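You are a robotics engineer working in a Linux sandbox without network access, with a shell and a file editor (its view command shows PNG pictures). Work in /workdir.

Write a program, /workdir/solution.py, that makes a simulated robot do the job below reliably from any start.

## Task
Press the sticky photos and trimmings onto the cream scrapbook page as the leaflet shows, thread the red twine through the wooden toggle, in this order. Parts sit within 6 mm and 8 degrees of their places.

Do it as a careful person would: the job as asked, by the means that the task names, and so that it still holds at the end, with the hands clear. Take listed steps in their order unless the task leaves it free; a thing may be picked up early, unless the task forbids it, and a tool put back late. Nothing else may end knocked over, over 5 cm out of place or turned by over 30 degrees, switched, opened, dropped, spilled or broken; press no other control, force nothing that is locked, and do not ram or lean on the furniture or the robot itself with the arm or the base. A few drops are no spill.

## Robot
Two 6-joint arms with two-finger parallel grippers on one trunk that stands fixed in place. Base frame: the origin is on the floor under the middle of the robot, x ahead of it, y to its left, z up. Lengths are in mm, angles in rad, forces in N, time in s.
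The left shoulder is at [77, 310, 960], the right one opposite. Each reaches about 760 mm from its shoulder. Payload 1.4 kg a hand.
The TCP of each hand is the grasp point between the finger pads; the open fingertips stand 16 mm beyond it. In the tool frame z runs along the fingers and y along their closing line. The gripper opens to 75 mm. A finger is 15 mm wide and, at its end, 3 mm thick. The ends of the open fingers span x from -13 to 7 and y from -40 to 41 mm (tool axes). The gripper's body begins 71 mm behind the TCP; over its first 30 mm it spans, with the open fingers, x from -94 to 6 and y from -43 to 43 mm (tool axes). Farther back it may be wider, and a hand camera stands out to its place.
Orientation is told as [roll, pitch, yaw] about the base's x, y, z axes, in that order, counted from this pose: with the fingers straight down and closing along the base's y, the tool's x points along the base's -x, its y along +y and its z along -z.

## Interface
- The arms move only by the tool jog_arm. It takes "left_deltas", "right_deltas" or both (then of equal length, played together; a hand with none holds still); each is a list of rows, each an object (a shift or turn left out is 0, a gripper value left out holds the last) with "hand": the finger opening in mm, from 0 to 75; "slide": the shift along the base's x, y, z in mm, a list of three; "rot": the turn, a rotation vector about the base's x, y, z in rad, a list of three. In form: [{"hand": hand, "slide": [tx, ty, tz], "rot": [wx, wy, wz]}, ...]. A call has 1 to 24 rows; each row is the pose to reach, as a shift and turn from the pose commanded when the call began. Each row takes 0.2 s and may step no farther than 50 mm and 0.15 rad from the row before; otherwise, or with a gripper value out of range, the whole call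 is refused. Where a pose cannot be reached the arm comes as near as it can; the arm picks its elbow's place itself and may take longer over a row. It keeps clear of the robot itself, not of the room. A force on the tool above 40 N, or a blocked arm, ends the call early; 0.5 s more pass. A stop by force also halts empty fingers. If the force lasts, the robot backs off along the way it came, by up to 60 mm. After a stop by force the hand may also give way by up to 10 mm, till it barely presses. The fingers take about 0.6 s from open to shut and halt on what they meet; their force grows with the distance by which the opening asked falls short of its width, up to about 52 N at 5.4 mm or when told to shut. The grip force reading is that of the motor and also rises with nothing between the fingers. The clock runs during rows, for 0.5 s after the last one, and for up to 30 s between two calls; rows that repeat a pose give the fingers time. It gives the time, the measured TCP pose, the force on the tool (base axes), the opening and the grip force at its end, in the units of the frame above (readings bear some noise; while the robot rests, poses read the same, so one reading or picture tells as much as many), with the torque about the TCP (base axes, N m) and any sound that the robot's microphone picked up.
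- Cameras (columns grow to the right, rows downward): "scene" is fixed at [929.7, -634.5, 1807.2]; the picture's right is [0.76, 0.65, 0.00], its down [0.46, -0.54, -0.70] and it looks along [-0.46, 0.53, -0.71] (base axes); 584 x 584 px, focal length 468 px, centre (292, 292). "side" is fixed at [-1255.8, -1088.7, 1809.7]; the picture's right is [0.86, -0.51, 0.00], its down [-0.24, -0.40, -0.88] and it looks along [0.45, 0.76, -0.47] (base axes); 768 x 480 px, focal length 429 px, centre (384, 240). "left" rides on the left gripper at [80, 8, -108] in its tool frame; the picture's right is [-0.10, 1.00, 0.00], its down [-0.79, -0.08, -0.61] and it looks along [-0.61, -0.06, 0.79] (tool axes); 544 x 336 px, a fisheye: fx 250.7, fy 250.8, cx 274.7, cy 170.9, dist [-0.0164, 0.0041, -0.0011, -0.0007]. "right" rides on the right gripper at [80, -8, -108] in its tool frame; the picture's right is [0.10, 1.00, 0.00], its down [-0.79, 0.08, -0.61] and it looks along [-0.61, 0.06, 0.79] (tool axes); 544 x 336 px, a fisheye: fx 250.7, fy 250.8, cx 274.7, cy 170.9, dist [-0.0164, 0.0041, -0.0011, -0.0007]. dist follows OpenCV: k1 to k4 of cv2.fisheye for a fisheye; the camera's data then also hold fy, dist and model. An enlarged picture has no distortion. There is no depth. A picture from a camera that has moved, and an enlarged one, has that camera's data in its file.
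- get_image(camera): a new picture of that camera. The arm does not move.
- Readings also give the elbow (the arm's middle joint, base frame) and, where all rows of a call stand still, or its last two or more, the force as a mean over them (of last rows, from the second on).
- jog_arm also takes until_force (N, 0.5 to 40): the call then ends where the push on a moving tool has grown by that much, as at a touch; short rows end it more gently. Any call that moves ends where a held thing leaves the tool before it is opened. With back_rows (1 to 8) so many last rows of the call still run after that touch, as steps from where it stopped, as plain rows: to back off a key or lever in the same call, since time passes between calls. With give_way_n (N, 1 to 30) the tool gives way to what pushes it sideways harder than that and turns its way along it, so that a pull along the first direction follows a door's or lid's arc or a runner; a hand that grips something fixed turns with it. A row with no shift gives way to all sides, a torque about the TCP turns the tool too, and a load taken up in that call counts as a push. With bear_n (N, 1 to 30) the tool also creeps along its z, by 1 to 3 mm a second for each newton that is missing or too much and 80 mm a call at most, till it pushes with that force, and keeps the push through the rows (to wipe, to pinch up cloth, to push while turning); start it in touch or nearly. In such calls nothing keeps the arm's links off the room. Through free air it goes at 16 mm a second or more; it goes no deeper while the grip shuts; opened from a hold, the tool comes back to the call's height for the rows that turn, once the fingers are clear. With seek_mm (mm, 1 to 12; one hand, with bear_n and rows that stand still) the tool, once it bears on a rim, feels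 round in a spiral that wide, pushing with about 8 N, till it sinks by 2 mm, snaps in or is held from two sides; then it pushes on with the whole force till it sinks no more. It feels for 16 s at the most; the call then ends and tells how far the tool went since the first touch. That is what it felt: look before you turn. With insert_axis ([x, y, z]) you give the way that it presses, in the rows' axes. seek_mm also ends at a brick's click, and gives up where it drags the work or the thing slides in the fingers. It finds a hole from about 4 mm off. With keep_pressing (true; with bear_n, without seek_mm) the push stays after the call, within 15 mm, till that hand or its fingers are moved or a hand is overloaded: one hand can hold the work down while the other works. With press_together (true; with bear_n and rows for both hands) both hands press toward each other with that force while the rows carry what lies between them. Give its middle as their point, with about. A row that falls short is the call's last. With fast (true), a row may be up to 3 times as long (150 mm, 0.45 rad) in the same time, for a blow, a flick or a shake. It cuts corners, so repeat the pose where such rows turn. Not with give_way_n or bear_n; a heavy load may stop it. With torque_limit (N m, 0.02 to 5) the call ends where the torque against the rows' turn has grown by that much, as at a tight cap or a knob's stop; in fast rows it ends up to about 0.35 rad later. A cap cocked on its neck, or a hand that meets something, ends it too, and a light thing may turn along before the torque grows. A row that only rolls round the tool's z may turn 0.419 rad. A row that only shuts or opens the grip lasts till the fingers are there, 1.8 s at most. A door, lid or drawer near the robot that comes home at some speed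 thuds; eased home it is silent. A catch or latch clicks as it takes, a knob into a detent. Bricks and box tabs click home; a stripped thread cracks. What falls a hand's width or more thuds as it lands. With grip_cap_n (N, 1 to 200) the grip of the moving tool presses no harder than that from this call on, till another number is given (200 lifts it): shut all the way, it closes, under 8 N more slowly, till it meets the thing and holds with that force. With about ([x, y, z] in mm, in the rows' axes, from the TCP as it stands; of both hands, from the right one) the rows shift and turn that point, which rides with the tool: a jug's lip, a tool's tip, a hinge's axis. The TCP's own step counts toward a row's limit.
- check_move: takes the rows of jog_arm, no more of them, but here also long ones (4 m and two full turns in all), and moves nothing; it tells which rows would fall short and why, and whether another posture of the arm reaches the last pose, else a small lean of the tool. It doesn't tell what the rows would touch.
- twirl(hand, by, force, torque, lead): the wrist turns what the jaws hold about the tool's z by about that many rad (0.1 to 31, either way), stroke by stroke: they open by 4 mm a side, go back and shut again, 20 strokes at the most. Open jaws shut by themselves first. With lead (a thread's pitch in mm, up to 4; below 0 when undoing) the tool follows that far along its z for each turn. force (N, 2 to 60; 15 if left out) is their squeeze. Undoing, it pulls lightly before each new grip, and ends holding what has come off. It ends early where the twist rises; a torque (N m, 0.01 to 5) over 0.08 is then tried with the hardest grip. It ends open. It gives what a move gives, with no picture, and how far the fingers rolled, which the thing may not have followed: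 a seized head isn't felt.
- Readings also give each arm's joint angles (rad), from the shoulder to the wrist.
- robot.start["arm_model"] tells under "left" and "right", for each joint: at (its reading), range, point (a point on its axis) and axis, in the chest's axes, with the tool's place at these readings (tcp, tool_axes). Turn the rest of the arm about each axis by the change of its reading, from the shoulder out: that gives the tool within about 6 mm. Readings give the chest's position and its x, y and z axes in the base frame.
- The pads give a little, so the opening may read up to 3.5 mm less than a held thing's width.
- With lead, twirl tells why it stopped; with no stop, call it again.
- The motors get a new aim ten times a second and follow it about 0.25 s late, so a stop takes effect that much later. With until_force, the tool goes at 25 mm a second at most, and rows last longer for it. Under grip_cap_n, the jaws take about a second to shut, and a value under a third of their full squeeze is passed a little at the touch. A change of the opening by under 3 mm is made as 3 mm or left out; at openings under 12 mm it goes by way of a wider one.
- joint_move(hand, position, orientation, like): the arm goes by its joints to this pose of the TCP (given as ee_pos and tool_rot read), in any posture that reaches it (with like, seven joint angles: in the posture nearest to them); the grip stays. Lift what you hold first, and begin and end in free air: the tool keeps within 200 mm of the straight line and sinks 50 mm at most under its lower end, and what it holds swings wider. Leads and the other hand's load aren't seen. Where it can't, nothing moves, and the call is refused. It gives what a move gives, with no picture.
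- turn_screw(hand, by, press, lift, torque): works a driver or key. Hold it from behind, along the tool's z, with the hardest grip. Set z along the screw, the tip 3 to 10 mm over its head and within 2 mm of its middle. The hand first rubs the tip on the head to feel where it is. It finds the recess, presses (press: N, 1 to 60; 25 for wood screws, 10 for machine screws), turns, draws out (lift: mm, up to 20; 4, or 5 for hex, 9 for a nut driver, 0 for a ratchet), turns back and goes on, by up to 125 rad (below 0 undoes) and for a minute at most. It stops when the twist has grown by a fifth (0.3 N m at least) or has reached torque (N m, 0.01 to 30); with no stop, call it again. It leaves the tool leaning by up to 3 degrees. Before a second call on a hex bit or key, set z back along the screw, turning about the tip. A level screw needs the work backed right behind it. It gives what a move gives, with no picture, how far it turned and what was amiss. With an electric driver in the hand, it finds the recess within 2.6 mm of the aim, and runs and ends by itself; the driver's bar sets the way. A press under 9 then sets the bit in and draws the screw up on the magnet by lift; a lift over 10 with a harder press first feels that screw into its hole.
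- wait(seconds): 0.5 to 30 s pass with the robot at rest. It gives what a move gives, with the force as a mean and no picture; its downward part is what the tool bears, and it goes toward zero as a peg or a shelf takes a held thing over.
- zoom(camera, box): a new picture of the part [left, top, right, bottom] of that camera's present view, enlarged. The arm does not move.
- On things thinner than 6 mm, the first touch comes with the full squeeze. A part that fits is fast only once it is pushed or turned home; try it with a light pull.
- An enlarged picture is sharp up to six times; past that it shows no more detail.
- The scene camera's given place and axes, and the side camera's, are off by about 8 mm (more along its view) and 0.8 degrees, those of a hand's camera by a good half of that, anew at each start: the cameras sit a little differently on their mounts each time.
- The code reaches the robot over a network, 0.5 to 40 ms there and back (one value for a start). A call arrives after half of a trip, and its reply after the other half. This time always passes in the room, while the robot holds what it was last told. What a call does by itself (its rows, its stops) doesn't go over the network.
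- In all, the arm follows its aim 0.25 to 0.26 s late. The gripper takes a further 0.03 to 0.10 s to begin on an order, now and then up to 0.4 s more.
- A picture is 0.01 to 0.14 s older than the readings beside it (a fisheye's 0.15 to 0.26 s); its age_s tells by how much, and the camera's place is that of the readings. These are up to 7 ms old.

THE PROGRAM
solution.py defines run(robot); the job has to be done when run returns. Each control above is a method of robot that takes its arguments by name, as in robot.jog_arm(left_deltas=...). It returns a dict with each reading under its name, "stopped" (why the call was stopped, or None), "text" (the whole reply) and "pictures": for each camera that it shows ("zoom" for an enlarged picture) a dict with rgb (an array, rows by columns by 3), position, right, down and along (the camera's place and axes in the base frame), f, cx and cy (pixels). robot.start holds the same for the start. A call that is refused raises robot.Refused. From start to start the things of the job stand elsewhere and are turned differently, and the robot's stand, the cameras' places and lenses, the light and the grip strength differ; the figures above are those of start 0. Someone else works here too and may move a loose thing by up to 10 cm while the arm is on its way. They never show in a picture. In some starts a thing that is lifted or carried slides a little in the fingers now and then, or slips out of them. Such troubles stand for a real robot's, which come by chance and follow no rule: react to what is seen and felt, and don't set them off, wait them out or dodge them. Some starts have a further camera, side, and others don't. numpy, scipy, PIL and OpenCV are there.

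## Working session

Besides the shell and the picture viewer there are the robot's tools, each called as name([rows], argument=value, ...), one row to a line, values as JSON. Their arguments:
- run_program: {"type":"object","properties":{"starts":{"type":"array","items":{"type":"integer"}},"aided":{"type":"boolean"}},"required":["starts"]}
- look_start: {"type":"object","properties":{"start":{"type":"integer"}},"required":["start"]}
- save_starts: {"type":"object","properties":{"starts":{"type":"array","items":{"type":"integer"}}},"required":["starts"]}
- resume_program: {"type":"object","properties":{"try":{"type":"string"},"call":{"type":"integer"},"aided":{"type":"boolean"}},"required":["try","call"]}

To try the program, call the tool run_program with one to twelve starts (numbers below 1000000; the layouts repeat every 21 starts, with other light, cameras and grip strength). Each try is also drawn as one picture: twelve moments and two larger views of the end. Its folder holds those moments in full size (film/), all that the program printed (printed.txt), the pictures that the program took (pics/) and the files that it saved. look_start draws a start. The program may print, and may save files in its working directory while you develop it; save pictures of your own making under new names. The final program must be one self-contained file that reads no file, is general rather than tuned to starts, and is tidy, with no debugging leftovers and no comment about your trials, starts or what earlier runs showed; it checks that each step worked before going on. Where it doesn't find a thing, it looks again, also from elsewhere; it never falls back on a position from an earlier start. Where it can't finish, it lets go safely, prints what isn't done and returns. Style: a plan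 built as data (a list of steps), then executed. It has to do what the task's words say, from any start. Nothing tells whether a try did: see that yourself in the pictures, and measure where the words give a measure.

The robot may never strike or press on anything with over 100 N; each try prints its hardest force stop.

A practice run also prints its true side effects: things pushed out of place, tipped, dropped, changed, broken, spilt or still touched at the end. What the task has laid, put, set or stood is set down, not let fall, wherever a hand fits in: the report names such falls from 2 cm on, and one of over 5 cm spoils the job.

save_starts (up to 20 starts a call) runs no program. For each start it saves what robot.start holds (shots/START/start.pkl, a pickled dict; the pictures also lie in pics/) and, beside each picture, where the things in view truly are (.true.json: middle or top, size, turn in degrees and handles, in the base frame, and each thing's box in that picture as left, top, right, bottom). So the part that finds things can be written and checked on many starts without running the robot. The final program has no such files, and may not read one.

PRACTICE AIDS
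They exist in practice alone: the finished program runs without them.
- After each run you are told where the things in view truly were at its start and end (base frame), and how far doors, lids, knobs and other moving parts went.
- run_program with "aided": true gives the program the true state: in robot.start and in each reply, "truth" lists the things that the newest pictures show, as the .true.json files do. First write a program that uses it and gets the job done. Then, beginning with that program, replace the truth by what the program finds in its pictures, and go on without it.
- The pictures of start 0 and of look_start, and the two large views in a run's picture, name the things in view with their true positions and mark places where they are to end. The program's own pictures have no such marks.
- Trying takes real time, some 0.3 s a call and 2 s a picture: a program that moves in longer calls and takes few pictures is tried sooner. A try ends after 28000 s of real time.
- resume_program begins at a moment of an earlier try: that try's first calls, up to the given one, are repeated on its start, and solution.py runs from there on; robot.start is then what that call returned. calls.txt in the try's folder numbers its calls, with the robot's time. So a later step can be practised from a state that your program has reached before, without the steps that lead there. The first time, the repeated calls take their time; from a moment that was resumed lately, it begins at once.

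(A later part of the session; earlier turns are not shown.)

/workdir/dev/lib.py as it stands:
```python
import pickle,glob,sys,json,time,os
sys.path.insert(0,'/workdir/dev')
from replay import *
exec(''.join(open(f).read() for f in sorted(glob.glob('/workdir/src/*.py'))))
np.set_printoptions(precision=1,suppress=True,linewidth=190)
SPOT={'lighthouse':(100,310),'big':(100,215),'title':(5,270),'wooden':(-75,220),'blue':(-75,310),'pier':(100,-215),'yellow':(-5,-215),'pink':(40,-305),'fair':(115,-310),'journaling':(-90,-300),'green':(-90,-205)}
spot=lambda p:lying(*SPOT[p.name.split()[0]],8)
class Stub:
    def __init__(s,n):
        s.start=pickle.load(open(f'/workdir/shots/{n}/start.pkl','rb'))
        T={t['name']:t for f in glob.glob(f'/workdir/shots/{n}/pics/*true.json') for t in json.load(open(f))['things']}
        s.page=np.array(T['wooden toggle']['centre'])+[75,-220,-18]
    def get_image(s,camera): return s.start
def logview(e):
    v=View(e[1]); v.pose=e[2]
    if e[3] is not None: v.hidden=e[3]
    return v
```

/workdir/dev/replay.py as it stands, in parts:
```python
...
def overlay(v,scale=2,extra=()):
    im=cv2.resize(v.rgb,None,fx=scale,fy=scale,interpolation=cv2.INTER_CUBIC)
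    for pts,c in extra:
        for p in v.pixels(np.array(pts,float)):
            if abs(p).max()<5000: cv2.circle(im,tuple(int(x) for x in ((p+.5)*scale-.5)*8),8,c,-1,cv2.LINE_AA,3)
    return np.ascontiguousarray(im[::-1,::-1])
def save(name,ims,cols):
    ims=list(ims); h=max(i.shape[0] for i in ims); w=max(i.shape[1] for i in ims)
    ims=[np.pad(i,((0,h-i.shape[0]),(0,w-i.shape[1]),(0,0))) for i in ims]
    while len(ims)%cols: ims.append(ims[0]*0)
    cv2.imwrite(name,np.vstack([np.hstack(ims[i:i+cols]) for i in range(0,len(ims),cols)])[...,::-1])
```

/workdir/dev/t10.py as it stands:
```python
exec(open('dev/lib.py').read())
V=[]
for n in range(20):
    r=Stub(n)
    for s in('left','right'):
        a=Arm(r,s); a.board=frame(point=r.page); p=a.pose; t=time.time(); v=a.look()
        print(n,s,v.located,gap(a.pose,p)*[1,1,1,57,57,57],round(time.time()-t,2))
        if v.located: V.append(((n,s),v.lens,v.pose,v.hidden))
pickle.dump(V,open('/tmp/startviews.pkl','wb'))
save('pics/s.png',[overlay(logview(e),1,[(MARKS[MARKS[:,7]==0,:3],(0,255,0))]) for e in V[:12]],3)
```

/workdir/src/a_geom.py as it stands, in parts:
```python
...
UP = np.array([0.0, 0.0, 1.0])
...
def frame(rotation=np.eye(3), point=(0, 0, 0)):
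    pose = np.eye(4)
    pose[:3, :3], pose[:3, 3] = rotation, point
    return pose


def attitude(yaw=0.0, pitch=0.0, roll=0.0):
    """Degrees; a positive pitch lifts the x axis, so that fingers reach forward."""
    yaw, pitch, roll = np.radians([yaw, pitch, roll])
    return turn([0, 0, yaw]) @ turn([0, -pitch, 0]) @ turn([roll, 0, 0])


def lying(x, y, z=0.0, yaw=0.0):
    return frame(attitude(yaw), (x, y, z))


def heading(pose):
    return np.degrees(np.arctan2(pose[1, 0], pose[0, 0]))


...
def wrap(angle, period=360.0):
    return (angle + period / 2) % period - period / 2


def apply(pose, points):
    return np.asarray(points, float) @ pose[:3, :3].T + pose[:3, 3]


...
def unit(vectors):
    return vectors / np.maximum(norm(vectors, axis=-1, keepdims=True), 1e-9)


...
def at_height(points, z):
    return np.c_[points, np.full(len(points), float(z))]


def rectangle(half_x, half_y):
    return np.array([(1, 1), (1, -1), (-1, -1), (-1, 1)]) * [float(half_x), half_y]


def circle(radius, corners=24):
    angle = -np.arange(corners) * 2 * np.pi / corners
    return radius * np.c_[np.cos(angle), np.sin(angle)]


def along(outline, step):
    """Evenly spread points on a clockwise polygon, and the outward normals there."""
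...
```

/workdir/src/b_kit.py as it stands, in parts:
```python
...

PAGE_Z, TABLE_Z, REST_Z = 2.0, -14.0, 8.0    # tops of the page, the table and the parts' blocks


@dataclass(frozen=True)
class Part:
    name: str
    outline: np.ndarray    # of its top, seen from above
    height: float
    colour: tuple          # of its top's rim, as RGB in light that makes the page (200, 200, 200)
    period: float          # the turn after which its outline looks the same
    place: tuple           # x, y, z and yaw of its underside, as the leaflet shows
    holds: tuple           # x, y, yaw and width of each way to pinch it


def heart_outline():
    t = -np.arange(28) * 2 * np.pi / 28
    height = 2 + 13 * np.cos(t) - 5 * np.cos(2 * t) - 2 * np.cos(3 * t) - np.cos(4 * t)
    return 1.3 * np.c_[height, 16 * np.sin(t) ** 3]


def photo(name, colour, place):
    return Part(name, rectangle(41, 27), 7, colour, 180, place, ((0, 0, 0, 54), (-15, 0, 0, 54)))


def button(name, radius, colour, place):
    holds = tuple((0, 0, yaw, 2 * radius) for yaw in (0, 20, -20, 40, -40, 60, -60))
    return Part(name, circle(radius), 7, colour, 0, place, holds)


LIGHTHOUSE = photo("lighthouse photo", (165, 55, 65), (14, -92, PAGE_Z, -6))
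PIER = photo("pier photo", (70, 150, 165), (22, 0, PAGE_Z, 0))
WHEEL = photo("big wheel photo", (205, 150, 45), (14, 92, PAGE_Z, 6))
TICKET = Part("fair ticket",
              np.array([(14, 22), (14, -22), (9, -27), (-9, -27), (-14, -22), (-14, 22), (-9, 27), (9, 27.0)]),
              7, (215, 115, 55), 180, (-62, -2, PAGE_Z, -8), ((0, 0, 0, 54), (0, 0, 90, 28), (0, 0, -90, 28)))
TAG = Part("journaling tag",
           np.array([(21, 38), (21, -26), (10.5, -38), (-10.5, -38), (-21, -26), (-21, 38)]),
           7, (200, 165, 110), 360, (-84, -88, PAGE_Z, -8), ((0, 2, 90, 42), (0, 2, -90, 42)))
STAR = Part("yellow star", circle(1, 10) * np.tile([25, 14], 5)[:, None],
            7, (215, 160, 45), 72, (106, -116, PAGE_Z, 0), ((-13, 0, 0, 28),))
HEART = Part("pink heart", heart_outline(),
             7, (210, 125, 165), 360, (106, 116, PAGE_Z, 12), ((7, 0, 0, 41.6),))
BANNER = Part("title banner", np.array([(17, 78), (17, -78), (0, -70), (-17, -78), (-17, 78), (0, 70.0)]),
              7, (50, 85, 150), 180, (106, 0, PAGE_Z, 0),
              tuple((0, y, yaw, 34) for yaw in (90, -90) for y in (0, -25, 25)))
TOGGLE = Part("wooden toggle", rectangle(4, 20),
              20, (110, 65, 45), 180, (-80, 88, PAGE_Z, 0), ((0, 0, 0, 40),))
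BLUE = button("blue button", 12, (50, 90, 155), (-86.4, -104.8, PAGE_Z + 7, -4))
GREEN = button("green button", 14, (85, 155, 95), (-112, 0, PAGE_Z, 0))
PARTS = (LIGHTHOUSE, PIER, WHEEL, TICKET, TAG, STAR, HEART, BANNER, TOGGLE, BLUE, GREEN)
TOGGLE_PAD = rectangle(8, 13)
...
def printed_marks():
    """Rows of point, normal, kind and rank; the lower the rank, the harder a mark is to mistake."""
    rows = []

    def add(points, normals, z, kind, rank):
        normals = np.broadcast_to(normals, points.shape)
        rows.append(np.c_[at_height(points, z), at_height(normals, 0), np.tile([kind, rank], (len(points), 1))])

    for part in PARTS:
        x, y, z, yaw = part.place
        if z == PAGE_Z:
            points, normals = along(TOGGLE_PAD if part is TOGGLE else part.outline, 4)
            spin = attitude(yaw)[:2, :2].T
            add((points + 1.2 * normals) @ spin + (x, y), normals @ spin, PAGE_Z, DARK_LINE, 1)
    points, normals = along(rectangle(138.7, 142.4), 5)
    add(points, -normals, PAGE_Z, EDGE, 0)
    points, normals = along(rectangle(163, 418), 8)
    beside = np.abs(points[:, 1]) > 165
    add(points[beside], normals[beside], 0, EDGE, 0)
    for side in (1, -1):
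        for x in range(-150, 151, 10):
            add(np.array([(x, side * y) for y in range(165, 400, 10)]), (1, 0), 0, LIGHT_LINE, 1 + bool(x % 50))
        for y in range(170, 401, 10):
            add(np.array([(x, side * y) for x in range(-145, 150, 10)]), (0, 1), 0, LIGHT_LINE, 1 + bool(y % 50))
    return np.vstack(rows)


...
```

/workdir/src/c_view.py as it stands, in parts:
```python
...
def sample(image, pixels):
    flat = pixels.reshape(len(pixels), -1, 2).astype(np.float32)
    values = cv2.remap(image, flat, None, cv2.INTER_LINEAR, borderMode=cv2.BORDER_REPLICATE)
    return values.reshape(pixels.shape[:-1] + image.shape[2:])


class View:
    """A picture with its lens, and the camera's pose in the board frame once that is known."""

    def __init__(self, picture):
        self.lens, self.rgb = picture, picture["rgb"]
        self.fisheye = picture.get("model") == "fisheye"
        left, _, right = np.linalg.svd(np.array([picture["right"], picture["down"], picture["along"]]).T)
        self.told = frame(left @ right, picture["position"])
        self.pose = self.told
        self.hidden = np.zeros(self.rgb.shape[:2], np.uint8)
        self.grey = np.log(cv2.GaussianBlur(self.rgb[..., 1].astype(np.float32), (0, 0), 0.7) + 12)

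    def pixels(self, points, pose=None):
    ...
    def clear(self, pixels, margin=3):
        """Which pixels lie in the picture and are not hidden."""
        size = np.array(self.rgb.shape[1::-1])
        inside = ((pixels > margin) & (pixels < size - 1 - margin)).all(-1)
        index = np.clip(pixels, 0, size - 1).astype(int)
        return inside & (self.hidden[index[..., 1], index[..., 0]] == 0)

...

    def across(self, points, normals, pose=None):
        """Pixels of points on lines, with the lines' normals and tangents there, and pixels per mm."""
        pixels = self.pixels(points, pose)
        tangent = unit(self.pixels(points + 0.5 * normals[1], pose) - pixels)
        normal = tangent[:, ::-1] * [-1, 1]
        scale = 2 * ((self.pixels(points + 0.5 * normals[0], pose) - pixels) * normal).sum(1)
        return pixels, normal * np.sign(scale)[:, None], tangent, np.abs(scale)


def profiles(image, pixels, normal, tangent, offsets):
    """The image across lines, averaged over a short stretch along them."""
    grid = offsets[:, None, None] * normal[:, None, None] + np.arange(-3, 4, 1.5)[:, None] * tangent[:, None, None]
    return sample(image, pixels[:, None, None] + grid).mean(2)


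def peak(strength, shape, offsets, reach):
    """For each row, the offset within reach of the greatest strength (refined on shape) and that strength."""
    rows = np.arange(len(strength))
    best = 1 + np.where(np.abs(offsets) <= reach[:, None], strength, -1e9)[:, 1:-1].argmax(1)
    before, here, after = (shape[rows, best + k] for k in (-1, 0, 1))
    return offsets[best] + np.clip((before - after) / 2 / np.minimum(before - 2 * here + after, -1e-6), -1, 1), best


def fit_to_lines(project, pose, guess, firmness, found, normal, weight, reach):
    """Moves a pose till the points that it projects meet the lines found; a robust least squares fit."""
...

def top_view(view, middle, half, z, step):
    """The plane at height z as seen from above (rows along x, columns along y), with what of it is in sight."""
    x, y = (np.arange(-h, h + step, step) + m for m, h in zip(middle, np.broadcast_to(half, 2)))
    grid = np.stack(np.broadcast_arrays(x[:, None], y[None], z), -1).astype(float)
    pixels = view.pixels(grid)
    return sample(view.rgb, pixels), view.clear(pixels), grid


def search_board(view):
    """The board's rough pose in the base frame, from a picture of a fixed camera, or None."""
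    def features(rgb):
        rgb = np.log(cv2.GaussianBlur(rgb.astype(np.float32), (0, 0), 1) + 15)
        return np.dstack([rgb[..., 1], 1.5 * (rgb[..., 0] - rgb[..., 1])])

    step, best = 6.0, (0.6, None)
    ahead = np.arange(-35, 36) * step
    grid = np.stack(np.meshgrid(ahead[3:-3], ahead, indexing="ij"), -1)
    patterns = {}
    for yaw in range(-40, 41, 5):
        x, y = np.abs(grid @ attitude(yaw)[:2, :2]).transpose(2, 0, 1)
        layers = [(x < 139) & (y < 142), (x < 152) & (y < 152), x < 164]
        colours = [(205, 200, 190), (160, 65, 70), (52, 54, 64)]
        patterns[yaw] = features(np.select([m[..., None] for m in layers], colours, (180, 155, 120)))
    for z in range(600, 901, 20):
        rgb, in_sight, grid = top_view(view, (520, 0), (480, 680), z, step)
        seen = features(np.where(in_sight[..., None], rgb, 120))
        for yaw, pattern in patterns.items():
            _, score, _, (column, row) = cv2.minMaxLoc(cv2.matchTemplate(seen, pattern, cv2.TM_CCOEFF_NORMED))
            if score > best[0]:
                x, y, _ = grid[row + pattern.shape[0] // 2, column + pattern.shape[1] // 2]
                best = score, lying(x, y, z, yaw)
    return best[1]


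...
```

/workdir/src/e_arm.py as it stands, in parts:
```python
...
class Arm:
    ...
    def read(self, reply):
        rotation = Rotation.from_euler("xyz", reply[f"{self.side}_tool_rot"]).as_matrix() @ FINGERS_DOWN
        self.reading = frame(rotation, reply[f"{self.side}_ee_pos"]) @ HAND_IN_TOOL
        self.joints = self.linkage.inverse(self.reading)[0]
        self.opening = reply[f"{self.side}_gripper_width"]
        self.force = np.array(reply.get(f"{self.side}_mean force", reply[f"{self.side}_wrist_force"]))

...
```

View /workdir/pics/s.png

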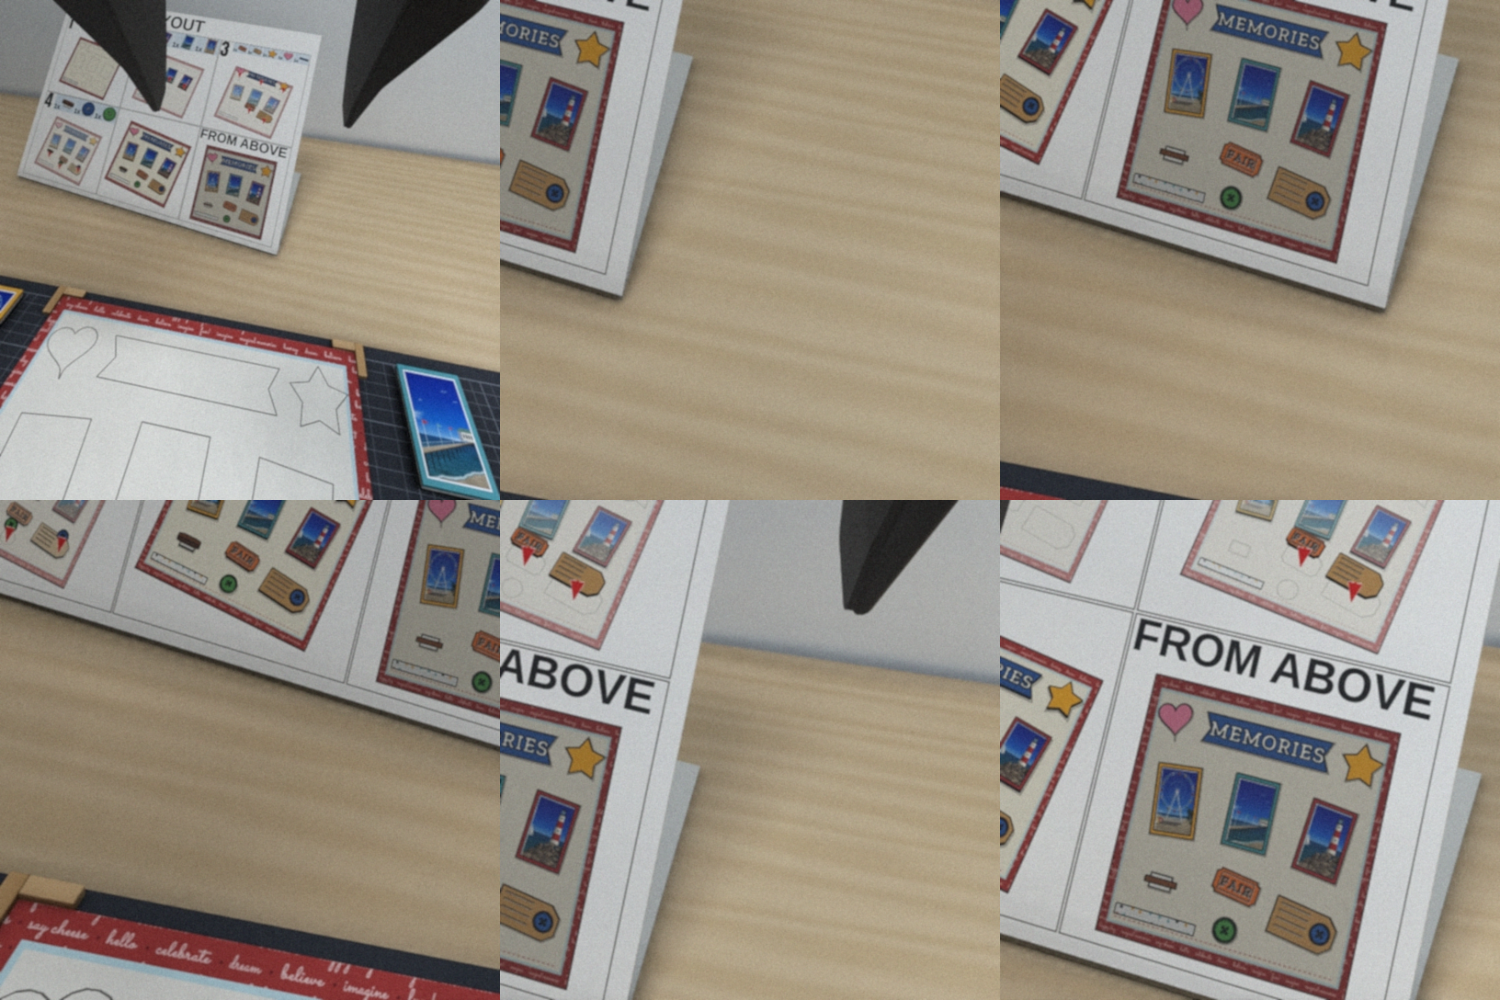

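```bash
cd /workdir; [ -f /tmp/startviews.pkl ] || python3 dev/t10.py >/dev/null; cat > dev/t11.py <<'E'
exec(open('dev/lib.py').read())
np.set_printoptions(precision=2)
V=pickle.load(open('/tmp/startviews.pkl','rb'))
# scene zoom substitutes: raw scene pictures
def chroma(rgb):
    l=np.log(np.asarray(rgb,float)+8); return np.stack([l[...,0]-l[...,1],l[...,2]-l[...,1]],-1)
def col(v,pts):
    px=v.pixels(pts); ok=v.clear(px)
    if ok.sum()<4: return None
    return np.median(sample(v.rgb,px[ok]),0)
rng=np.random.default_rng(0)
pagep=at_height(rng.uniform(-130,130,(400,2)),2)
matp=at_height(np.c_[rng.uniform(-150,150,400),rng.choice([-1,1],400)*rng.uniform(170,410,400)],0)
R={p.name:[] for p in PARTS}
for e in V:
    v=logview(e); pg=col(v,pagep); m=col(v,matp)
    print(e[0],pg,m,chroma(pg),chroma(m),chroma(pg)-chroma(m))
    for p in PARTS:
        if p.height>10: pts=apply(spot(p),[(x,y,20) for x in(-2,0,2) for y in(-8,-4,0,4,8)])
        else:
            q,n=along(p.outline,3); pts=apply(spot(p),at_height(q-n*(1.5 if 'photo' in p.name else 3),7))
        c=col(v,pts)
        if c is not None: R[p.name].append(np.r_[chroma(c)-chroma(m),c])
for k,r in R.items():
    r=np.array(r)
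    print(k,len(r),np.median(r,0),np.percentile(r[:,:2],[10,90],axis=0).T.ravel())
E
python3 dev/t11.py
```

```text
(0, 'left') [235. 228. 221.] [58. 57. 62.] [ 0.03 -0.03] [0.02 0.07] [ 0.01 -0.1 ]
(0, 'right') [242. 246. 245.] [61. 65. 74.] [-0.02 -0.  ] [-0.06  0.12] [ 0.04 -0.12]
(1, 'left') [222. 207. 199.] [62. 58. 62.] [ 0.07 -0.04] [0.06 0.06] [ 0.01 -0.1 ]
(1, 'right') [200.  196.5 197. ] [52. 54. 62.] [0.02 0.  ] [-0.03  0.12] [ 0.05 -0.12]
(2, 'left') [230. 227. 226.] [57. 60. 68.] [ 0.01 -0.  ] [-0.05  0.11] [ 0.06 -0.12]
(2, 'right') [232. 211. 203.] [61. 59. 66.] [ 0.09 -0.04] [0.03 0.1 ] [ 0.06 -0.14]
(3, 'left') [236. 228. 220.] [58. 58. 63.] [ 0.03 -0.03] [0.   0.07] [ 0.03 -0.11]
(3, 'right') [246. 235. 228.] [60.  58.5 64.5] [ 0.04 -0.03] [0.02 0.09] [ 0.02 -0.12]
(4, 'left') [220. 230. 240.] [54. 59. 69.] [-0.04  0.04] [-0.08  0.14] [ 0.03 -0.1 ]
(4, 'right') [227. 222. 216.] [55. 56. 62.] [ 0.02 -0.03] [-0.02  0.09] [ 0.04 -0.12]
(5, 'left') [254. 254. 254.] [64. 68. 80.] [0. 0.] [-0.05  0.15] [ 0.05 -0.15]
(5, 'right') [255. 254. 252.] [69. 71. 83.] [ 0.   -0.01] [-0.03  0.14] [ 0.03 -0.15]
(6, 'left') [216. 202. 191.] [63.5 63.  66. ] [ 0.06 -0.05] [0.01 0.04] [ 0.06 -0.1 ]
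(6, 'right') [227. 217. 207.] [60. 60. 68.] [ 0.04 -0.05] [0.   0.11] [ 0.04 -0.16]
(7, 'left') [229. 219. 213.] [60. 60. 68.] [ 0.04 -0.03] [0.   0.11] [ 0.04 -0.14]
(7, 'right') [255. 250. 238.] [78. 75. 82.] [ 0.02 -0.05] [0.04 0.08] [-0.02 -0.13]
(8, 'left') [230. 230. 224.] [67. 65. 68.] [ 0.   -0.03] [0.03 0.04] [-0.03 -0.07]
(8, 'right') [255. 254. 254.] [73.  70.5 76. ] [0. 0.] [0.03 0.07] [-0.03 -0.07]
(9, 'left') [255. 255. 255.] [94. 90. 97.] [0. 0.] [0.04 0.07] [-0.04 -0.07]
(9, 'right') [221. 211. 203.] [63. 61. 68.] [ 0.04 -0.04] [0.03 0.1 ] [ 0.02 -0.13]
(10, 'left') [229. 219. 220.] [61. 61. 68.] [0.04 0.  ] [0.  0.1] [ 0.04 -0.09]
(10, 'right') [196. 192. 200.] [51. 53. 66.] [0.02 0.04] [-0.03  0.19] [ 0.05 -0.15]
(11, 'left') [249. 232. 225.] [61. 59. 64.] [ 0.07 -0.03] [0.03 0.07] [ 0.04 -0.1 ]
(11, 'right') [255. 255. 255.] [68.5 71.  82. ] [0. 0.] [-0.03  0.13] [ 0.03 -0.13]
(12, 'left') [235.5 224.  215. ] [67.5 69.  74. ] [ 0.05 -0.04] [-0.02  0.06] [ 0.07 -0.1 ]
(12, 'right') [209. 199. 192.] [54. 54. 61.] [ 0.05 -0.03] [0.   0.11] [ 0.05 -0.14]
(13, 'left') [242.  224.  216.5] [62. 60. 66.] [ 0.07 -0.03] [0.03 0.08] [ 0.05 -0.12]
(13, 'right') [222. 216. 211.] [57.  59.5 68.5] [ 0.03 -0.02] [-0.04  0.13] [ 0.06 -0.15]
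(14, 'left') [255. 251. 232.] [73. 64. 66.] [ 0.02 -0.08] [0.12 0.03] [-0.1 -0.1]
(14, 'right') [220. 222. 218.] [53. 57. 64.] [-0.01 -0.02] [-0.06  0.1 ] [ 0.05 -0.12]
(15, 'left') [254. 229. 211.] [69. 58. 62.] [ 0.1  -0.08] [0.15 0.06] [-0.05 -0.14]
(15, 'right') [255. 255. 255.] [69. 69. 78.] [0. 0.] [0.   0.11] [ 0.   -0.11]
(16, 'left') [213.  207.5 208. ] [51. 51. 58.] [0.03 0.  ] [0.   0.11] [ 0.03 -0.11]
(16, 'right') [202. 201. 203.] [48. 50. 59.] [0.   0.01] [-0.04  0.14] [ 0.04 -0.13]
(17, 'left') [250.5 244.5 238. ] [66. 69. 76.] [ 0.02 -0.03] [-0.04  0.09] [ 0.06 -0.11]
(17, 'right') [227. 224. 217.] [61. 65. 73.] [ 0.01 -0.03] [-0.06  0.1 ] [ 0.07 -0.13]
(18, 'left') [235. 233. 227.] [69. 70. 78.] [ 0.01 -0.03] [-0.01  0.1 ] [ 0.02 -0.12]
(18, 'right') [255. 255. 255.] [ 93.  97. 112.] [0. 0.] [-0.04  0.13] [ 0.04 -0.13]
(19, 'left') [235. 230. 215.] [54.  56.  59.5] [ 0.02 -0.07] [-0.03  0.05] [ 0.05 -0.12]
(19, 'right') [210. 205. 198.] [48. 49. 55.] [ 0.02 -0.03] [-0.02  0.1 ] [ 0.04 -0.13]
lighthouse photo 30 [  0.38  -0.01 135.5   89.25  97.5 ] [ 0.26  0.5  -0.09  0.05]
pier photo 29 [ -0.22   0.02 119.5  146.   161.5 ] [-0.28 -0.17 -0.06  0.05]
big wheel photo 35 [  0.16  -0.35 174.   142.5  110.  ] [ 0.09  0.23 -0.55 -0.2 ]
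fair ticket 26 [  0.42  -0.39 196.75 128.    89.25] [ 0.35  0.48 -0.52 -0.32]
journaling tag 28 [  0.21  -0.39 202.   160.25 121.75] [ 0.19  0.22 -0.41 -0.33]
yellow star 32 [  0.21  -0.74 218.75 173.5   84.5 ] [ 0.14  0.27 -0.87 -0.56]
pink heart 30 [  0.34   0.05 222.   153.5  180.25] [0.27 0.41 0.02 0.06]
title banner 40 [ -0.25   0.28  69.    90.   133.  ] [-0.28 -0.16  0.2   0.33]
wooden toggle 39 [ 0.3  -0.23 85.   61.   52.  ] [ 0.25  0.36 -0.3  -0.19]
blue button 37 [ -0.29   0.31  52.5   71.   111.5 ] [-0.31 -0.15  0.19  0.33]
green button 20 [ -0.38  -0.5   88.75 135.25  87.  ] [-0.41 -0.33 -0.55 -0.45]
```

```bash
cd /workdir; cat > dev/t12.py <<'E'
exec(open('dev/lib.py').read())
np.set_printoptions(precision=2)
def chroma(rgb):
    l=np.log(np.asarray(rgb,float)+8); return np.stack([l[...,0]-l[...,1],l[...,2]-l[...,1]],-1)
def col(v,pts):
    px=v.pixels(pts); ok=v.clear(px)
    if ok.sum()<4: return None
    return sample(cv2.GaussianBlur(v.rgb,(0,0),1),px[ok])
rng=np.random.default_rng(0)
matp=at_height(np.c_[rng.uniform(-150,150,4000),rng.choice([-1,1],4000)*rng.uniform(170,410,4000)],0)
for run,idx in(('010_start0',range(0,23,2)),('019_start15',[3,6]),('013_start0',[1])):
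  L=pickle.load(open(f'runs/{run}/log.pkl','rb'))
  for i in idx:
    v=logview(L[i]); m=col(v,matp)
    if m is None: continue
    w=chroma(np.median(m,0))-(-.04,.12)
    for p in PARTS:
        if p.height>10: pts=apply(spot(p),[(x,y,20) for x in(-2,0,2) for y in(-8,-4,0,4,8)])
        else:
            q,n=along(p.outline,3); pts=apply(spot(p),at_height(q-n*(1.5 if 'photo' in p.name else 2),7))
        c=col(v,pts)
        if c is not None and len(c)>0.6*len(pts): print(run,i,p.name,w,np.median(c,0),np.median(chroma(c),0)-w,np.percentile(chroma(c)-w,[20,80],axis=0).T.ravel())
E
python3 dev/t12.py
```

```text
010_start0 0 pier photo [ 0.   -0.03] [ 80. 140. 150.] [-0.53  0.1 ] [-0.55 -0.51  0.09  0.1 ]
010_start0 0 big wheel photo [ 0.   -0.03] [170.  132.5  64.5] [ 0.24 -0.62] [ 0.22  0.25 -0.67 -0.5 ]
010_start0 0 yellow star [ 0.   -0.03] [188. 143.  57.] [ 0.26 -0.81] [ 0.25  0.26 -0.84 -0.73]
010_start0 0 pink heart [ 0.   -0.03] [203. 128. 153.] [0.43 0.2 ] [0.42 0.44 0.2  0.21]
010_start0 0 title banner [ 0.   -0.03] [ 53.  76. 119.] [-0.32  0.44] [-0.35 -0.29  0.42  0.45]
010_start0 0 wooden toggle [ 0.   -0.03] [79. 55. 42.] [ 0.33 -0.16] [ 0.31  0.36 -0.2  -0.14]
010_start0 0 blue button [ 0.   -0.03] [39. 60. 97.] [-0.4   0.47] [-0.44 -0.34  0.44  0.5 ]
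010_start0 0 green button [ 0.   -0.03] [ 66.5 102.5  65.5] [-0.38 -0.37] [-0.41 -0.35 -0.4  -0.33]
010_start0 2 pier photo [-0.17  0.14] [ 80.  162.5 181.5] [-0.45 -0.04] [-0.47 -0.43 -0.06 -0.04]
010_start0 4 yellow star [-0.03  0.  ] [254. 254. 139.] [ 0.03 -0.58] [ 0.03  0.03 -0.68 -0.43]
010_start0 6 pink heart [0.03 0.03] [133.   91.  107.5] [0.38 0.14] [0.22 0.41 0.12 0.16]
010_start0 10 journaling tag [-0.04 -0.  ] [189. 158. 112.] [ 0.21 -0.32] [ 0.2   0.22 -0.33 -0.31]
010_start0 10 green button [-0.04 -0.  ] [ 99. 163. 106.] [-0.43 -0.4 ] [-0.45 -0.42 -0.43 -0.39]
010_start0 12 green button [-0.03  0.  ] [117.5 204.5 125. ] [-0.49 -0.47] [-0.56 -0.34 -0.54 -0.31]
010_start0 14 wooden toggle [ 0.03 -0.06] [129.  87.  68.] [ 0.34 -0.17] [ 0.33  0.35 -0.17 -0.14]
010_start0 16 blue button [ 0.01 -0.03] [ 59.5  99.  163.5] [-0.45  0.5 ] [-0.5  -0.37  0.43  0.53]
010_start0 18 title banner [-0.01  0.01] [ 72.  102.  156.5] [-0.33  0.4 ] [-0.36 -0.3   0.39  0.41]
010_start0 18 blue button [-0.01  0.01] [ 65.5  97.  155. ] [-0.32  0.42] [-0.39 -0.27  0.36  0.46]
010_start0 20 big wheel photo [-0.05 -0.04] [141. 103.  39.] [ 0.33 -0.85] [ 0.31  0.34 -0.9  -0.81]
010_start0 22 lighthouse photo [-0.09  0.04] [151.   59.5  64. ] [0.94 0.02] [0.89 0.98 0.   0.04]
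019_start15 3 lighthouse photo [ 0.17 -0.08] [82. 77. 78.] [0.  0.1] [-0.27  0.29  0.07  0.25]
019_start15 3 big wheel photo [ 0.17 -0.08] [231.5 168.  139. ] [ 0.08 -0.06] [-0.2   0.14 -0.2   0.34]
019_start15 6 wooden toggle [ 0.25 -0.12] [118.  75.  62.] [ 0.17 -0.05] [ 0.16  0.18 -0.07 -0.05]
013_start0 1 pier photo [-0.15  0.26] [ 52.   98.  108.5] [-0.47 -0.16] [-0.49 -0.45 -0.19 -0.15]
```

```bash
cd /workdir; python3 - <<'E'
import re
s=open('src/b_kit.py').read()
s=s.replace('''    outline: np.ndarray    # of its top, seen from above
    height: float
    colour: tuple          # of its top's rim, as RGB in light that makes the page (200, 200, 200)
    period: float          # the turn after which its outline looks the same
    place: tuple           # x, y, z and yaw of its underside, as the leaflet shows
    holds: tuple           # x, y, yaw and width of each way to pinch it
''','''    outline: np.ndarray    # seen from above
    colour: tuple          # of its rim: log(red / green) and log(blue / green), the page being (0, 0)
    period: float          # the turn after which its outline looks the same
    place: tuple           # x, y, z and yaw of its underside, as the leaflet shows
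    holds: tuple           # x, y, yaw and width of each way to pinch it
    height: float = 7.0
    pinch: float = 2.0     # how far above its underside the fingers end
    profile: tuple = ()    # seen along x, if it stands upright

    def body(self):
        """Its coloured body as a prism: the prism's frame in the part's, its outline and half its depth."""
        if self.profile:
            return frame(attitude(pitch=90), HOLE), np.array(self.profile, float), self.outline[0, 0]
        return lying(0, 0, self.height - 1.5), self.outline, 1.5

    def corners(self, pose, margin=0.0):
        outline = self.outline + margin * unit(self.outline)
        return apply(pose, np.vstack([at_height(outline, 0), at_height(outline, self.height)]))
''')
s=s.replace('''PAGE_Z, TABLE_Z, REST_Z = 2.0, -14.0, 8.0    # tops of the page, the table and the parts' blocks
''','''PAGE_Z, TABLE_Z, REST_Z = 2.0, -14.0, 8.0    # tops of the page, the table and the parts' blocks
PAGE_HALF, MAT_HALF = (138.7, 142.4), (163.0, 418.0)
MAT_COLOUR = np.array([-0.04, 0.12])
HOLE = np.array([0.0, 0.0, 12.0])            # the middle of the toggle's hole, which runs along its x
''')
a=s.index('def photo(name'); b=s.index('PARTS = (')
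s=s[:a]+'''def photo(name, colour, place):
    return Part(name, rectangle(41, 27), colour, 180, place, ((0, 0, 0, 54), (-15, 0, 0, 54)))


def button(name, radius, colour, place):
    holds = tuple((0, 0, yaw, 2 * radius) for yaw in (0, 20, -20, 40, -40, 60, -60))
    return Part(name, circle(radius), colour, 0, place, holds)


LIGHTHOUSE = photo("lighthouse photo", (0.85, 0.05), (14, -92, PAGE_Z, -6))
PIER = photo("pier photo", (-0.55, 0.1), (22, 0, PAGE_Z, 0))
WHEEL = photo("big wheel photo", (0.28, -0.8), (14, 92, PAGE_Z, 6))
TICKET = Part("fair ticket",
              np.array([(14, 22), (14, -22), (9, -27), (-9, -27), (-14, -22), (-14, 22), (-9, 27), (9, 27.0)]),
              (0.6, -0.5), 180, (-62, -2, PAGE_Z, -8), ((0, 0, 0, 54), (0, 0, 90, 28), (0, 0, -90, 28)))
TAG = Part("journaling tag", np.array([(21, 38), (21, -26), (10.5, -38), (-10.5, -38), (-21, -26), (-21, 38)]),
           (0.2, -0.31), 360, (-84, -88, PAGE_Z, -8), ((0, 2, 90, 42), (0, 2, -90, 42)))
STAR = Part("yellow star", circle(1, 10) * np.tile([25, 14], 5)[:, None],
            (0.17, -0.75), 72, (106, -116, PAGE_Z, 0), ((-13, 0, 0, 28),))
HEART = Part("pink heart", heart_outline(), (0.4, 0.17), 360, (106, 116, PAGE_Z, 12), ((7, 0, 0, 41.6),))
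BANNER = Part("title banner", np.array([(17, 78), (17, -78), (0, -70), (-17, -78), (-17, 78), (0, 70.0)]),
              (-0.34, 0.43), 180, (106, 0, PAGE_Z, 0), tuple((0, y, yaw, 34) for yaw in (90, -90) for y in (0, -25, 25)))
TOGGLE = Part("wooden toggle", rectangle(4, 20), (0.3, -0.13), 180, (-80, 88, PAGE_Z, 0), ((0, 0, 0, 40),), 20, 8,
              ((8, 10), (8, -10), (5, -20), (-5, -20), (-8, -10), (-8, 10), (-5, 20), (5, 20)))
BLUE = button("blue button", 12, (-0.42, 0.48), (-86.4, -104.8, PAGE_Z + 7, -4))
GREEN = button("green button", 14, (-0.44, -0.42), (-112, 0, PAGE_Z, 0))
'''+s[b:]
s=s.replace("@dataclass(frozen=True)","@dataclass(frozen=True, eq=False)")
s=s.replace("along(rectangle(138.7, 142.4), 5)","along(rectangle(*PAGE_HALF), 5)").replace("along(rectangle(163, 418), 8)","along(rectangle(*MAT_HALF), 8)")
open('src/b_kit.py','w').write(s)

s=open('src/c_view.py').read()
s=s.replace('''        self.grey = np.log(cv2.GaussianBlur(self.rgb[..., 1].astype(np.float32), (0, 0), 0.7) + 12)
''','''        self.smooth = cv2.GaussianBlur(self.rgb.astype(np.float32), (0, 0), 0.7)
        self.grey = np.log(self.smooth[..., 1] + 12)
        self.tint, self.located = np.zeros(2), False
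''')
s=s.replace('''class View:''','''def chroma(rgb):
    logs = np.log(rgb + 8.0)
    return logs[..., ::2] - logs[..., 1:2]


class View:''')
s=s.replace('''    def across(self''','''    def measure_tint(self):
        """Reads the colour cast off the mat and the page, if enough of them shows."""
        points = np.mgrid[-130:131:10, -405:406:10, 0:1].reshape(3, -1).T
        points = points[(np.abs(np.abs(points[:, 1]) - 150) > 15) & self.clear(self.pixels(points))]
        if len(points) > 200:
            rgb = sample(self.smooth, self.pixels(points))
            casts = (chroma(rgb) - np.outer(np.abs(points[:, 1]) > 150, MAT_COLOUR))[rgb.max(1) < 245]
            casts = casts[norm(casts - self.tint, axis=1) < 0.35]
            if len(casts) > 150:
                self.tint = np.median(casts, axis=0)

    def likeness(self, colour):
        """How much each pixel looks like a colour, from 0 to 1, in light or in shade."""
        seen, hue = chroma(self.smooth) - self.tint, unit(np.array(colour))
        strength, off = seen @ hue / norm(colour), seen @ (hue[1], -hue[0])
        enough = np.clip(np.minimum((strength - 0.3) / 0.35, 3 - strength), 0, 1)
        return (enough * np.exp(-(off / (0.06 + 0.3 * strength.clip(0) * norm(colour))) ** 4)).astype(np.float32)

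    def across(self''')
a=s.index('def top_view'); b=s.index('def search_board')
s=s[:a]+'''def top_view(view, image, plane, half, step):
    """An image laid onto a plane (rows along its x, columns along its y), what of it is in sight, and where."""
    x, y = (np.arange(-h, h + step, step) for h in np.broadcast_to(half, 2))
    grid = apply(plane, np.stack(np.broadcast_arrays(x[:, None], y[None], 0), -1))
    pixels = view.pixels(grid)
    return sample(image, pixels), view.clear(pixels), grid


'''+s[b:]
s=s.replace("top_view(view, (520, 0), (480, 680), z, step)","top_view(view, view.rgb, lying(520, 0, z), (480, 680), step)")
open('src/c_view.py','w').write(s)
E
cat > src/d_parts.py <<'E'
# ---------------------------------------------------------------- finding parts

def spread_of(shift, degrees):
    return np.diag(np.square(np.r_[np.broadcast_to(shift, 3), np.radians(np.broadcast_to(degrees, 3))]))


def floor_at(point):
    """The height of what carries a thing that lies at a point and not on a block."""
    if (np.abs(point[:2]) < PAGE_HALF).all():
        return PAGE_Z
    return 0.0 if (np.abs(point[:2]) < MAT_HALF).all() else TABLE_Z


def search_part(view, like, part, plane, half, yaws):
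    """The best match for a part that rests on a plane: its score and its pose."""
    step, middle = 1.5, part.body()[0][2, 3]
    image, in_sight, grid = top_view(view, like, plane @ lying(0, 0, middle), half, step)
    image = cv2.GaussianBlur((2 * image - 1) * in_sight, (0, 0), 0.7)
    points, normals = along(part.outline, 1)
    bands = [(-1, 1), (-2.5, 1), (3 + part.height / 4, -1), (5 + part.height / 4, -1)]
    size, best = int(norm(points, axis=1).max() / step) + 9, (0.0, plane)
    for yaw in yaws:
        kernel = np.zeros((2 * size + 1, 2 * size + 1), np.float32)
        for offset, sign in bands:
            cells = np.rint((points + offset * normals) @ attitude(yaw)[:2, :2].T / step).astype(int) + size
            np.add.at(kernel, tuple(cells.T), sign / 4 / len(points))
        _, score, _, (column, row) = cv2.minMaxLoc(cv2.filter2D(image, -1, kernel, borderType=cv2.BORDER_CONSTANT))
        if score > best[0]:
            best = score, frame(plane[:3, :3] @ attitude(yaw), grid[row, column] - middle * plane[:3, 2])
    return best


def silhouette(part, pose, eye):
    """Points on the edge of a part's body as seen from a place, and their normals and tangents; in its own frame."""
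    prism, outline, half = part.body()
    points, normals = (at_height(a, 0) for a in along(outline, 2))
    eye = apply(inv(pose @ prism), eye)
    points[:, 2] = -half * np.sign(eye[2]) * np.sign(((eye - points) * normals).sum(1))
    return apply(prism, points), normals @ prism[:3, :3].T, np.cross(normals, UP) @ prism[:3, :3].T


def fit_part(view, like, part, guess, spread, reaches=(6, 3, 1.5, 1)):
    """Fits a part's pose to its edges in a picture; gives the pose and the share of its edge that shows there."""
    pose, share = guess, 0.0
    for reach in reaches:
        points, normals, tangents = silhouette(part, pose, view.pose[:3, 3])
        count, in_sight = len(points), view.clear(view.pixels(apply(pose, points)))
        if in_sight.sum() < 0.3 * count:
            return pose, 0.0
        points, axes = points[in_sight], [a[in_sight] @ pose[:3, :3].T for a in (normals, tangents)]
        pixels, normal, tangent, scale = view.across(apply(pose, points), axes)
        scale = np.percentile(scale, 80)
        reach, width = max(2, int(reach * scale)), max(1, int(0.6 * scale))
        offsets = np.arange(-reach - width - 1, reach + width + 2)
        alike, rgb = (profiles(image, pixels, normal, tangent, offsets) for image in (like, view.smooth))
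        drop = alike[:, :-2 * width] - alike[:, 2 * width:]
        change = norm(rgb[:, width - 1:-width - 1] - rgb[:, width + 1:len(offsets) - width + 1], axis=2)
        strength = drop * (0.5 + change / (change.max(1, keepdims=True) + 1))
        offset, best = peak(strength, change, offsets[width:-width], np.full(len(points), reach))
        seen = drop[np.arange(len(best)), best] > 0.2
        if seen.sum() < 8:
            return pose, 0.0
        points, found, normal = points[seen], (pixels + offset[:, None] * normal)[seen], normal[seen]
        pose, _, miss = fit_to_lines(lambda p: view.pixels(apply(p, points)), pose, guess, inv(spread),
                                     found, normal, 1.0, max(reach, 1.5 * scale))
        share = (np.abs(miss) < 0.8 + 0.5 * scale).sum() / max(in_sight.sum(), 0.7 * count)
    return pose, share
E
cat > dev/t13.py <<'E'
exec(open('dev/lib.py').read())
np.set_printoptions(precision=1)
ims=[]
def draw(v,p,pose,scale=1): return overlay(v,scale,[(apply(pose,silhouette(p,pose,v.pose[:3,3])[0]),(0,255,0))])
L=pickle.load(open(f'runs/010_start0/log.pkl','rb'))
for i,p in zip(range(2,23,2),(PIER,STAR,HEART,TICKET,TAG,GREEN,TOGGLE,BLUE,BANNER,WHEEL,LIGHTHOUSE)):
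    raw=logview(L[i-1]); raw.measure_tint(); z=logview(L[i]); z.tint=raw.tint
    for v in(raw,z):
        t=time.time(); like=v.likeness(p.colour); S=spot(p)
        sc,P=search_part(v,like,p,lying(S[0,3]+20,S[1,3],8),130,np.arange(0,max(p.period,1),6)); t1=time.time()-t
        P2,sh=fit_part(v,like,p,P,spread_of((8,8,8),(1,1,10)))
        P3,sh3=fit_part(v,like,p,P,spread_of((8,8,.1),(.1,.1,10)))
        f=lambda P:np.r_[P[:3,3]-S[:3,3],wrap(heading(P),p.period or 360)]
        print(p.name[:8],raw.tint*100,'%.2f'%sc,f(P),'%.2f'%sh,f(P2),'%.2f'%sh3,f(P3),'%.2f %.2f'%(t1,time.time()-t-t1))
    ims.append(cv2.resize(draw(z,p,P2),(380,380),interpolation=cv2.INTER_AREA))
save('pics/s.png',ims,4)
E
python3 dev/t13.py
```

```text
pier pho [-1.7 -0.4] 0.77 [1.  0.5 0.  0. ] 0.91 [-0.5 -0.4  2.5 -0. ] 0.88 [ 1.   0.   0.  -0.5] 0.10 0.04
pier pho [-1.7 -0.4] 0.86 [1.  0.5 0.  0. ] 1.00 [-0.1  0.3  1.1  0. ] 1.00 [0.4 0.2 0.  0.1] 0.11 0.05
yellow s [-1.6 -0.4] 0.95 [1.  0.5 0.  0. ] 1.00 [-0.7 -0.1  2.2  0. ] 1.00 [ 0.6 -0.1  0.   0.2] 0.05 0.04
yellow s [-1.6 -0.4] 0.80 [1.  0.5 0.  0. ] 0.96 [-0.6  0.3  2.1  0. ] 1.00 [ 0.6  0.4  0.  -0.2] 0.05 0.04
pink hea [-2.8  0.3] 0.91 [1.  0.5 0.  0. ] 0.94 [-1.6 -0.3  2.9  0.2] 0.94 [ 0.3 -0.2  0.  -0.2] 0.13 0.03
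pink hea [-2.8  0.3] 0.88 [ 4. -1.  0.  0.] 0.96 [ 0.8 -0.5  2.1  0. ] 0.96 [ 2.1 -0.5  0.  -0.1] 0.14 0.04
fair tic [-1.8 -0.2] 0.22 [-80. -49.   0.  36.] 0.00 [-80. -49.   0.  36.] 0.00 [-80. -49.   0.  36.] 0.07 0.00
fair tic [-1.8 -0.2] 0.17 [-87.5   8.    0.    6. ] 0.00 [-87.5   8.    0.    6. ] 0.00 [-87.5   8.    0.    6. ] 0.09 0.00
journali [-2.7 -0.1] 0.39 [-0.5 -1.   0.   0. ] 0.56 [-0.   0.3  0.   0.1] 0.56 [-0.   0.3  0.   0.1] 0.14 0.03
journali [-2.7 -0.1] 0.96 [ 1. -1.  0.  0.] 1.00 [0.2 0.4 1.7 0.1] 0.99 [ 0.3 -0.7  0.   0.3] 0.15 0.03
green bu [-1.6 -0.4] 0.96 [1.  0.5 0.  0. ] 1.00 [ 0.7 -0.  -0.5  0. ] 1.00 [ 0.4 -0.  -0.   0. ] 0.02 0.03
green bu [-1.6 -0.4] 0.90 [1.  0.5 0.  0. ] 1.00 [0.1 0.4 0.5 0. ] 0.92 [ 0.4  0.4  0.  -0. ] 0.02 0.03
wooden t [ 2.5 -3.2] 0.96 [1.  0.5 0.  6. ] 1.00 [ 2.2  0.1 -3.5  0.1] 0.98 [ 0.2 -0.  -0.   1.3] 0.07 0.03
wooden t [ 2.5 -3.2] 0.95 [1.  0.5 0.  6. ] 0.90 [ 3.7 -0.2 -5.4  0. ] 0.68 [ 0.5  0.5 -0.   1.6] 0.10 0.03
blue but [ 2.6 -3.2] 0.98 [1.  0.5 0.  0. ] 1.00 [ 1.5  0.2 -1.5  0. ] 1.00 [ 0.8  0.3 -0.   0. ] 0.02 0.03
blue but [ 2.6 -3.2] 0.94 [1.  0.5 0.  0. ] 1.00 [-0.3  0.6  1.3  0. ] 1.00 [ 0.4  0.6  0.  -0. ] 0.02 0.03
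title ba [ 1.8 -3.7] 0.89 [-0.5 -1.   0.   0. ] 0.99 [ 0.   1.3  3.2 -0.1] 0.99 [ 0.   0.6  0.  -0.2] 0.10 0.05
title ba [ 1.8 -3.7] 0.89 [-0.5 -1.   0.   0. ] 0.99 [0.3 0.2 1.3 0. ] 0.99 [ 0.3 -0.   0.1  0. ] 0.10 0.05
big whee [ 2.8 -3.2] 0.67 [1.  0.5 0.  0. ] 1.00 [ 0.   0.1  1.3 -0.2] 1.00 [ 1.4 -0.1  0.  -0. ] 0.10 0.04
big whee [ 2.8 -3.2] 0.84 [2.5 0.5 0.  0. ] 1.00 [-0.4  0.4  1.2 -0. ] 1.00 [0.6 0.6 0.  0. ] 0.09 0.04
lighthou [ 2.6 -3.3] 0.74 [1.  0.5 0.  0. ] 0.89 [ 0.2  0.2  2.1 -0.1] 0.96 [ 0.9 -0.1  0.  -0. ] 0.08 0.03
lighthou [ 2.6 -3.3] 0.85 [2.5 0.5 0.  0. ] 1.00 [-0.1  0.5  1.3 -0. ] 1.00 [0.4 0.7 0.  0.1] 0.10 0.04
```

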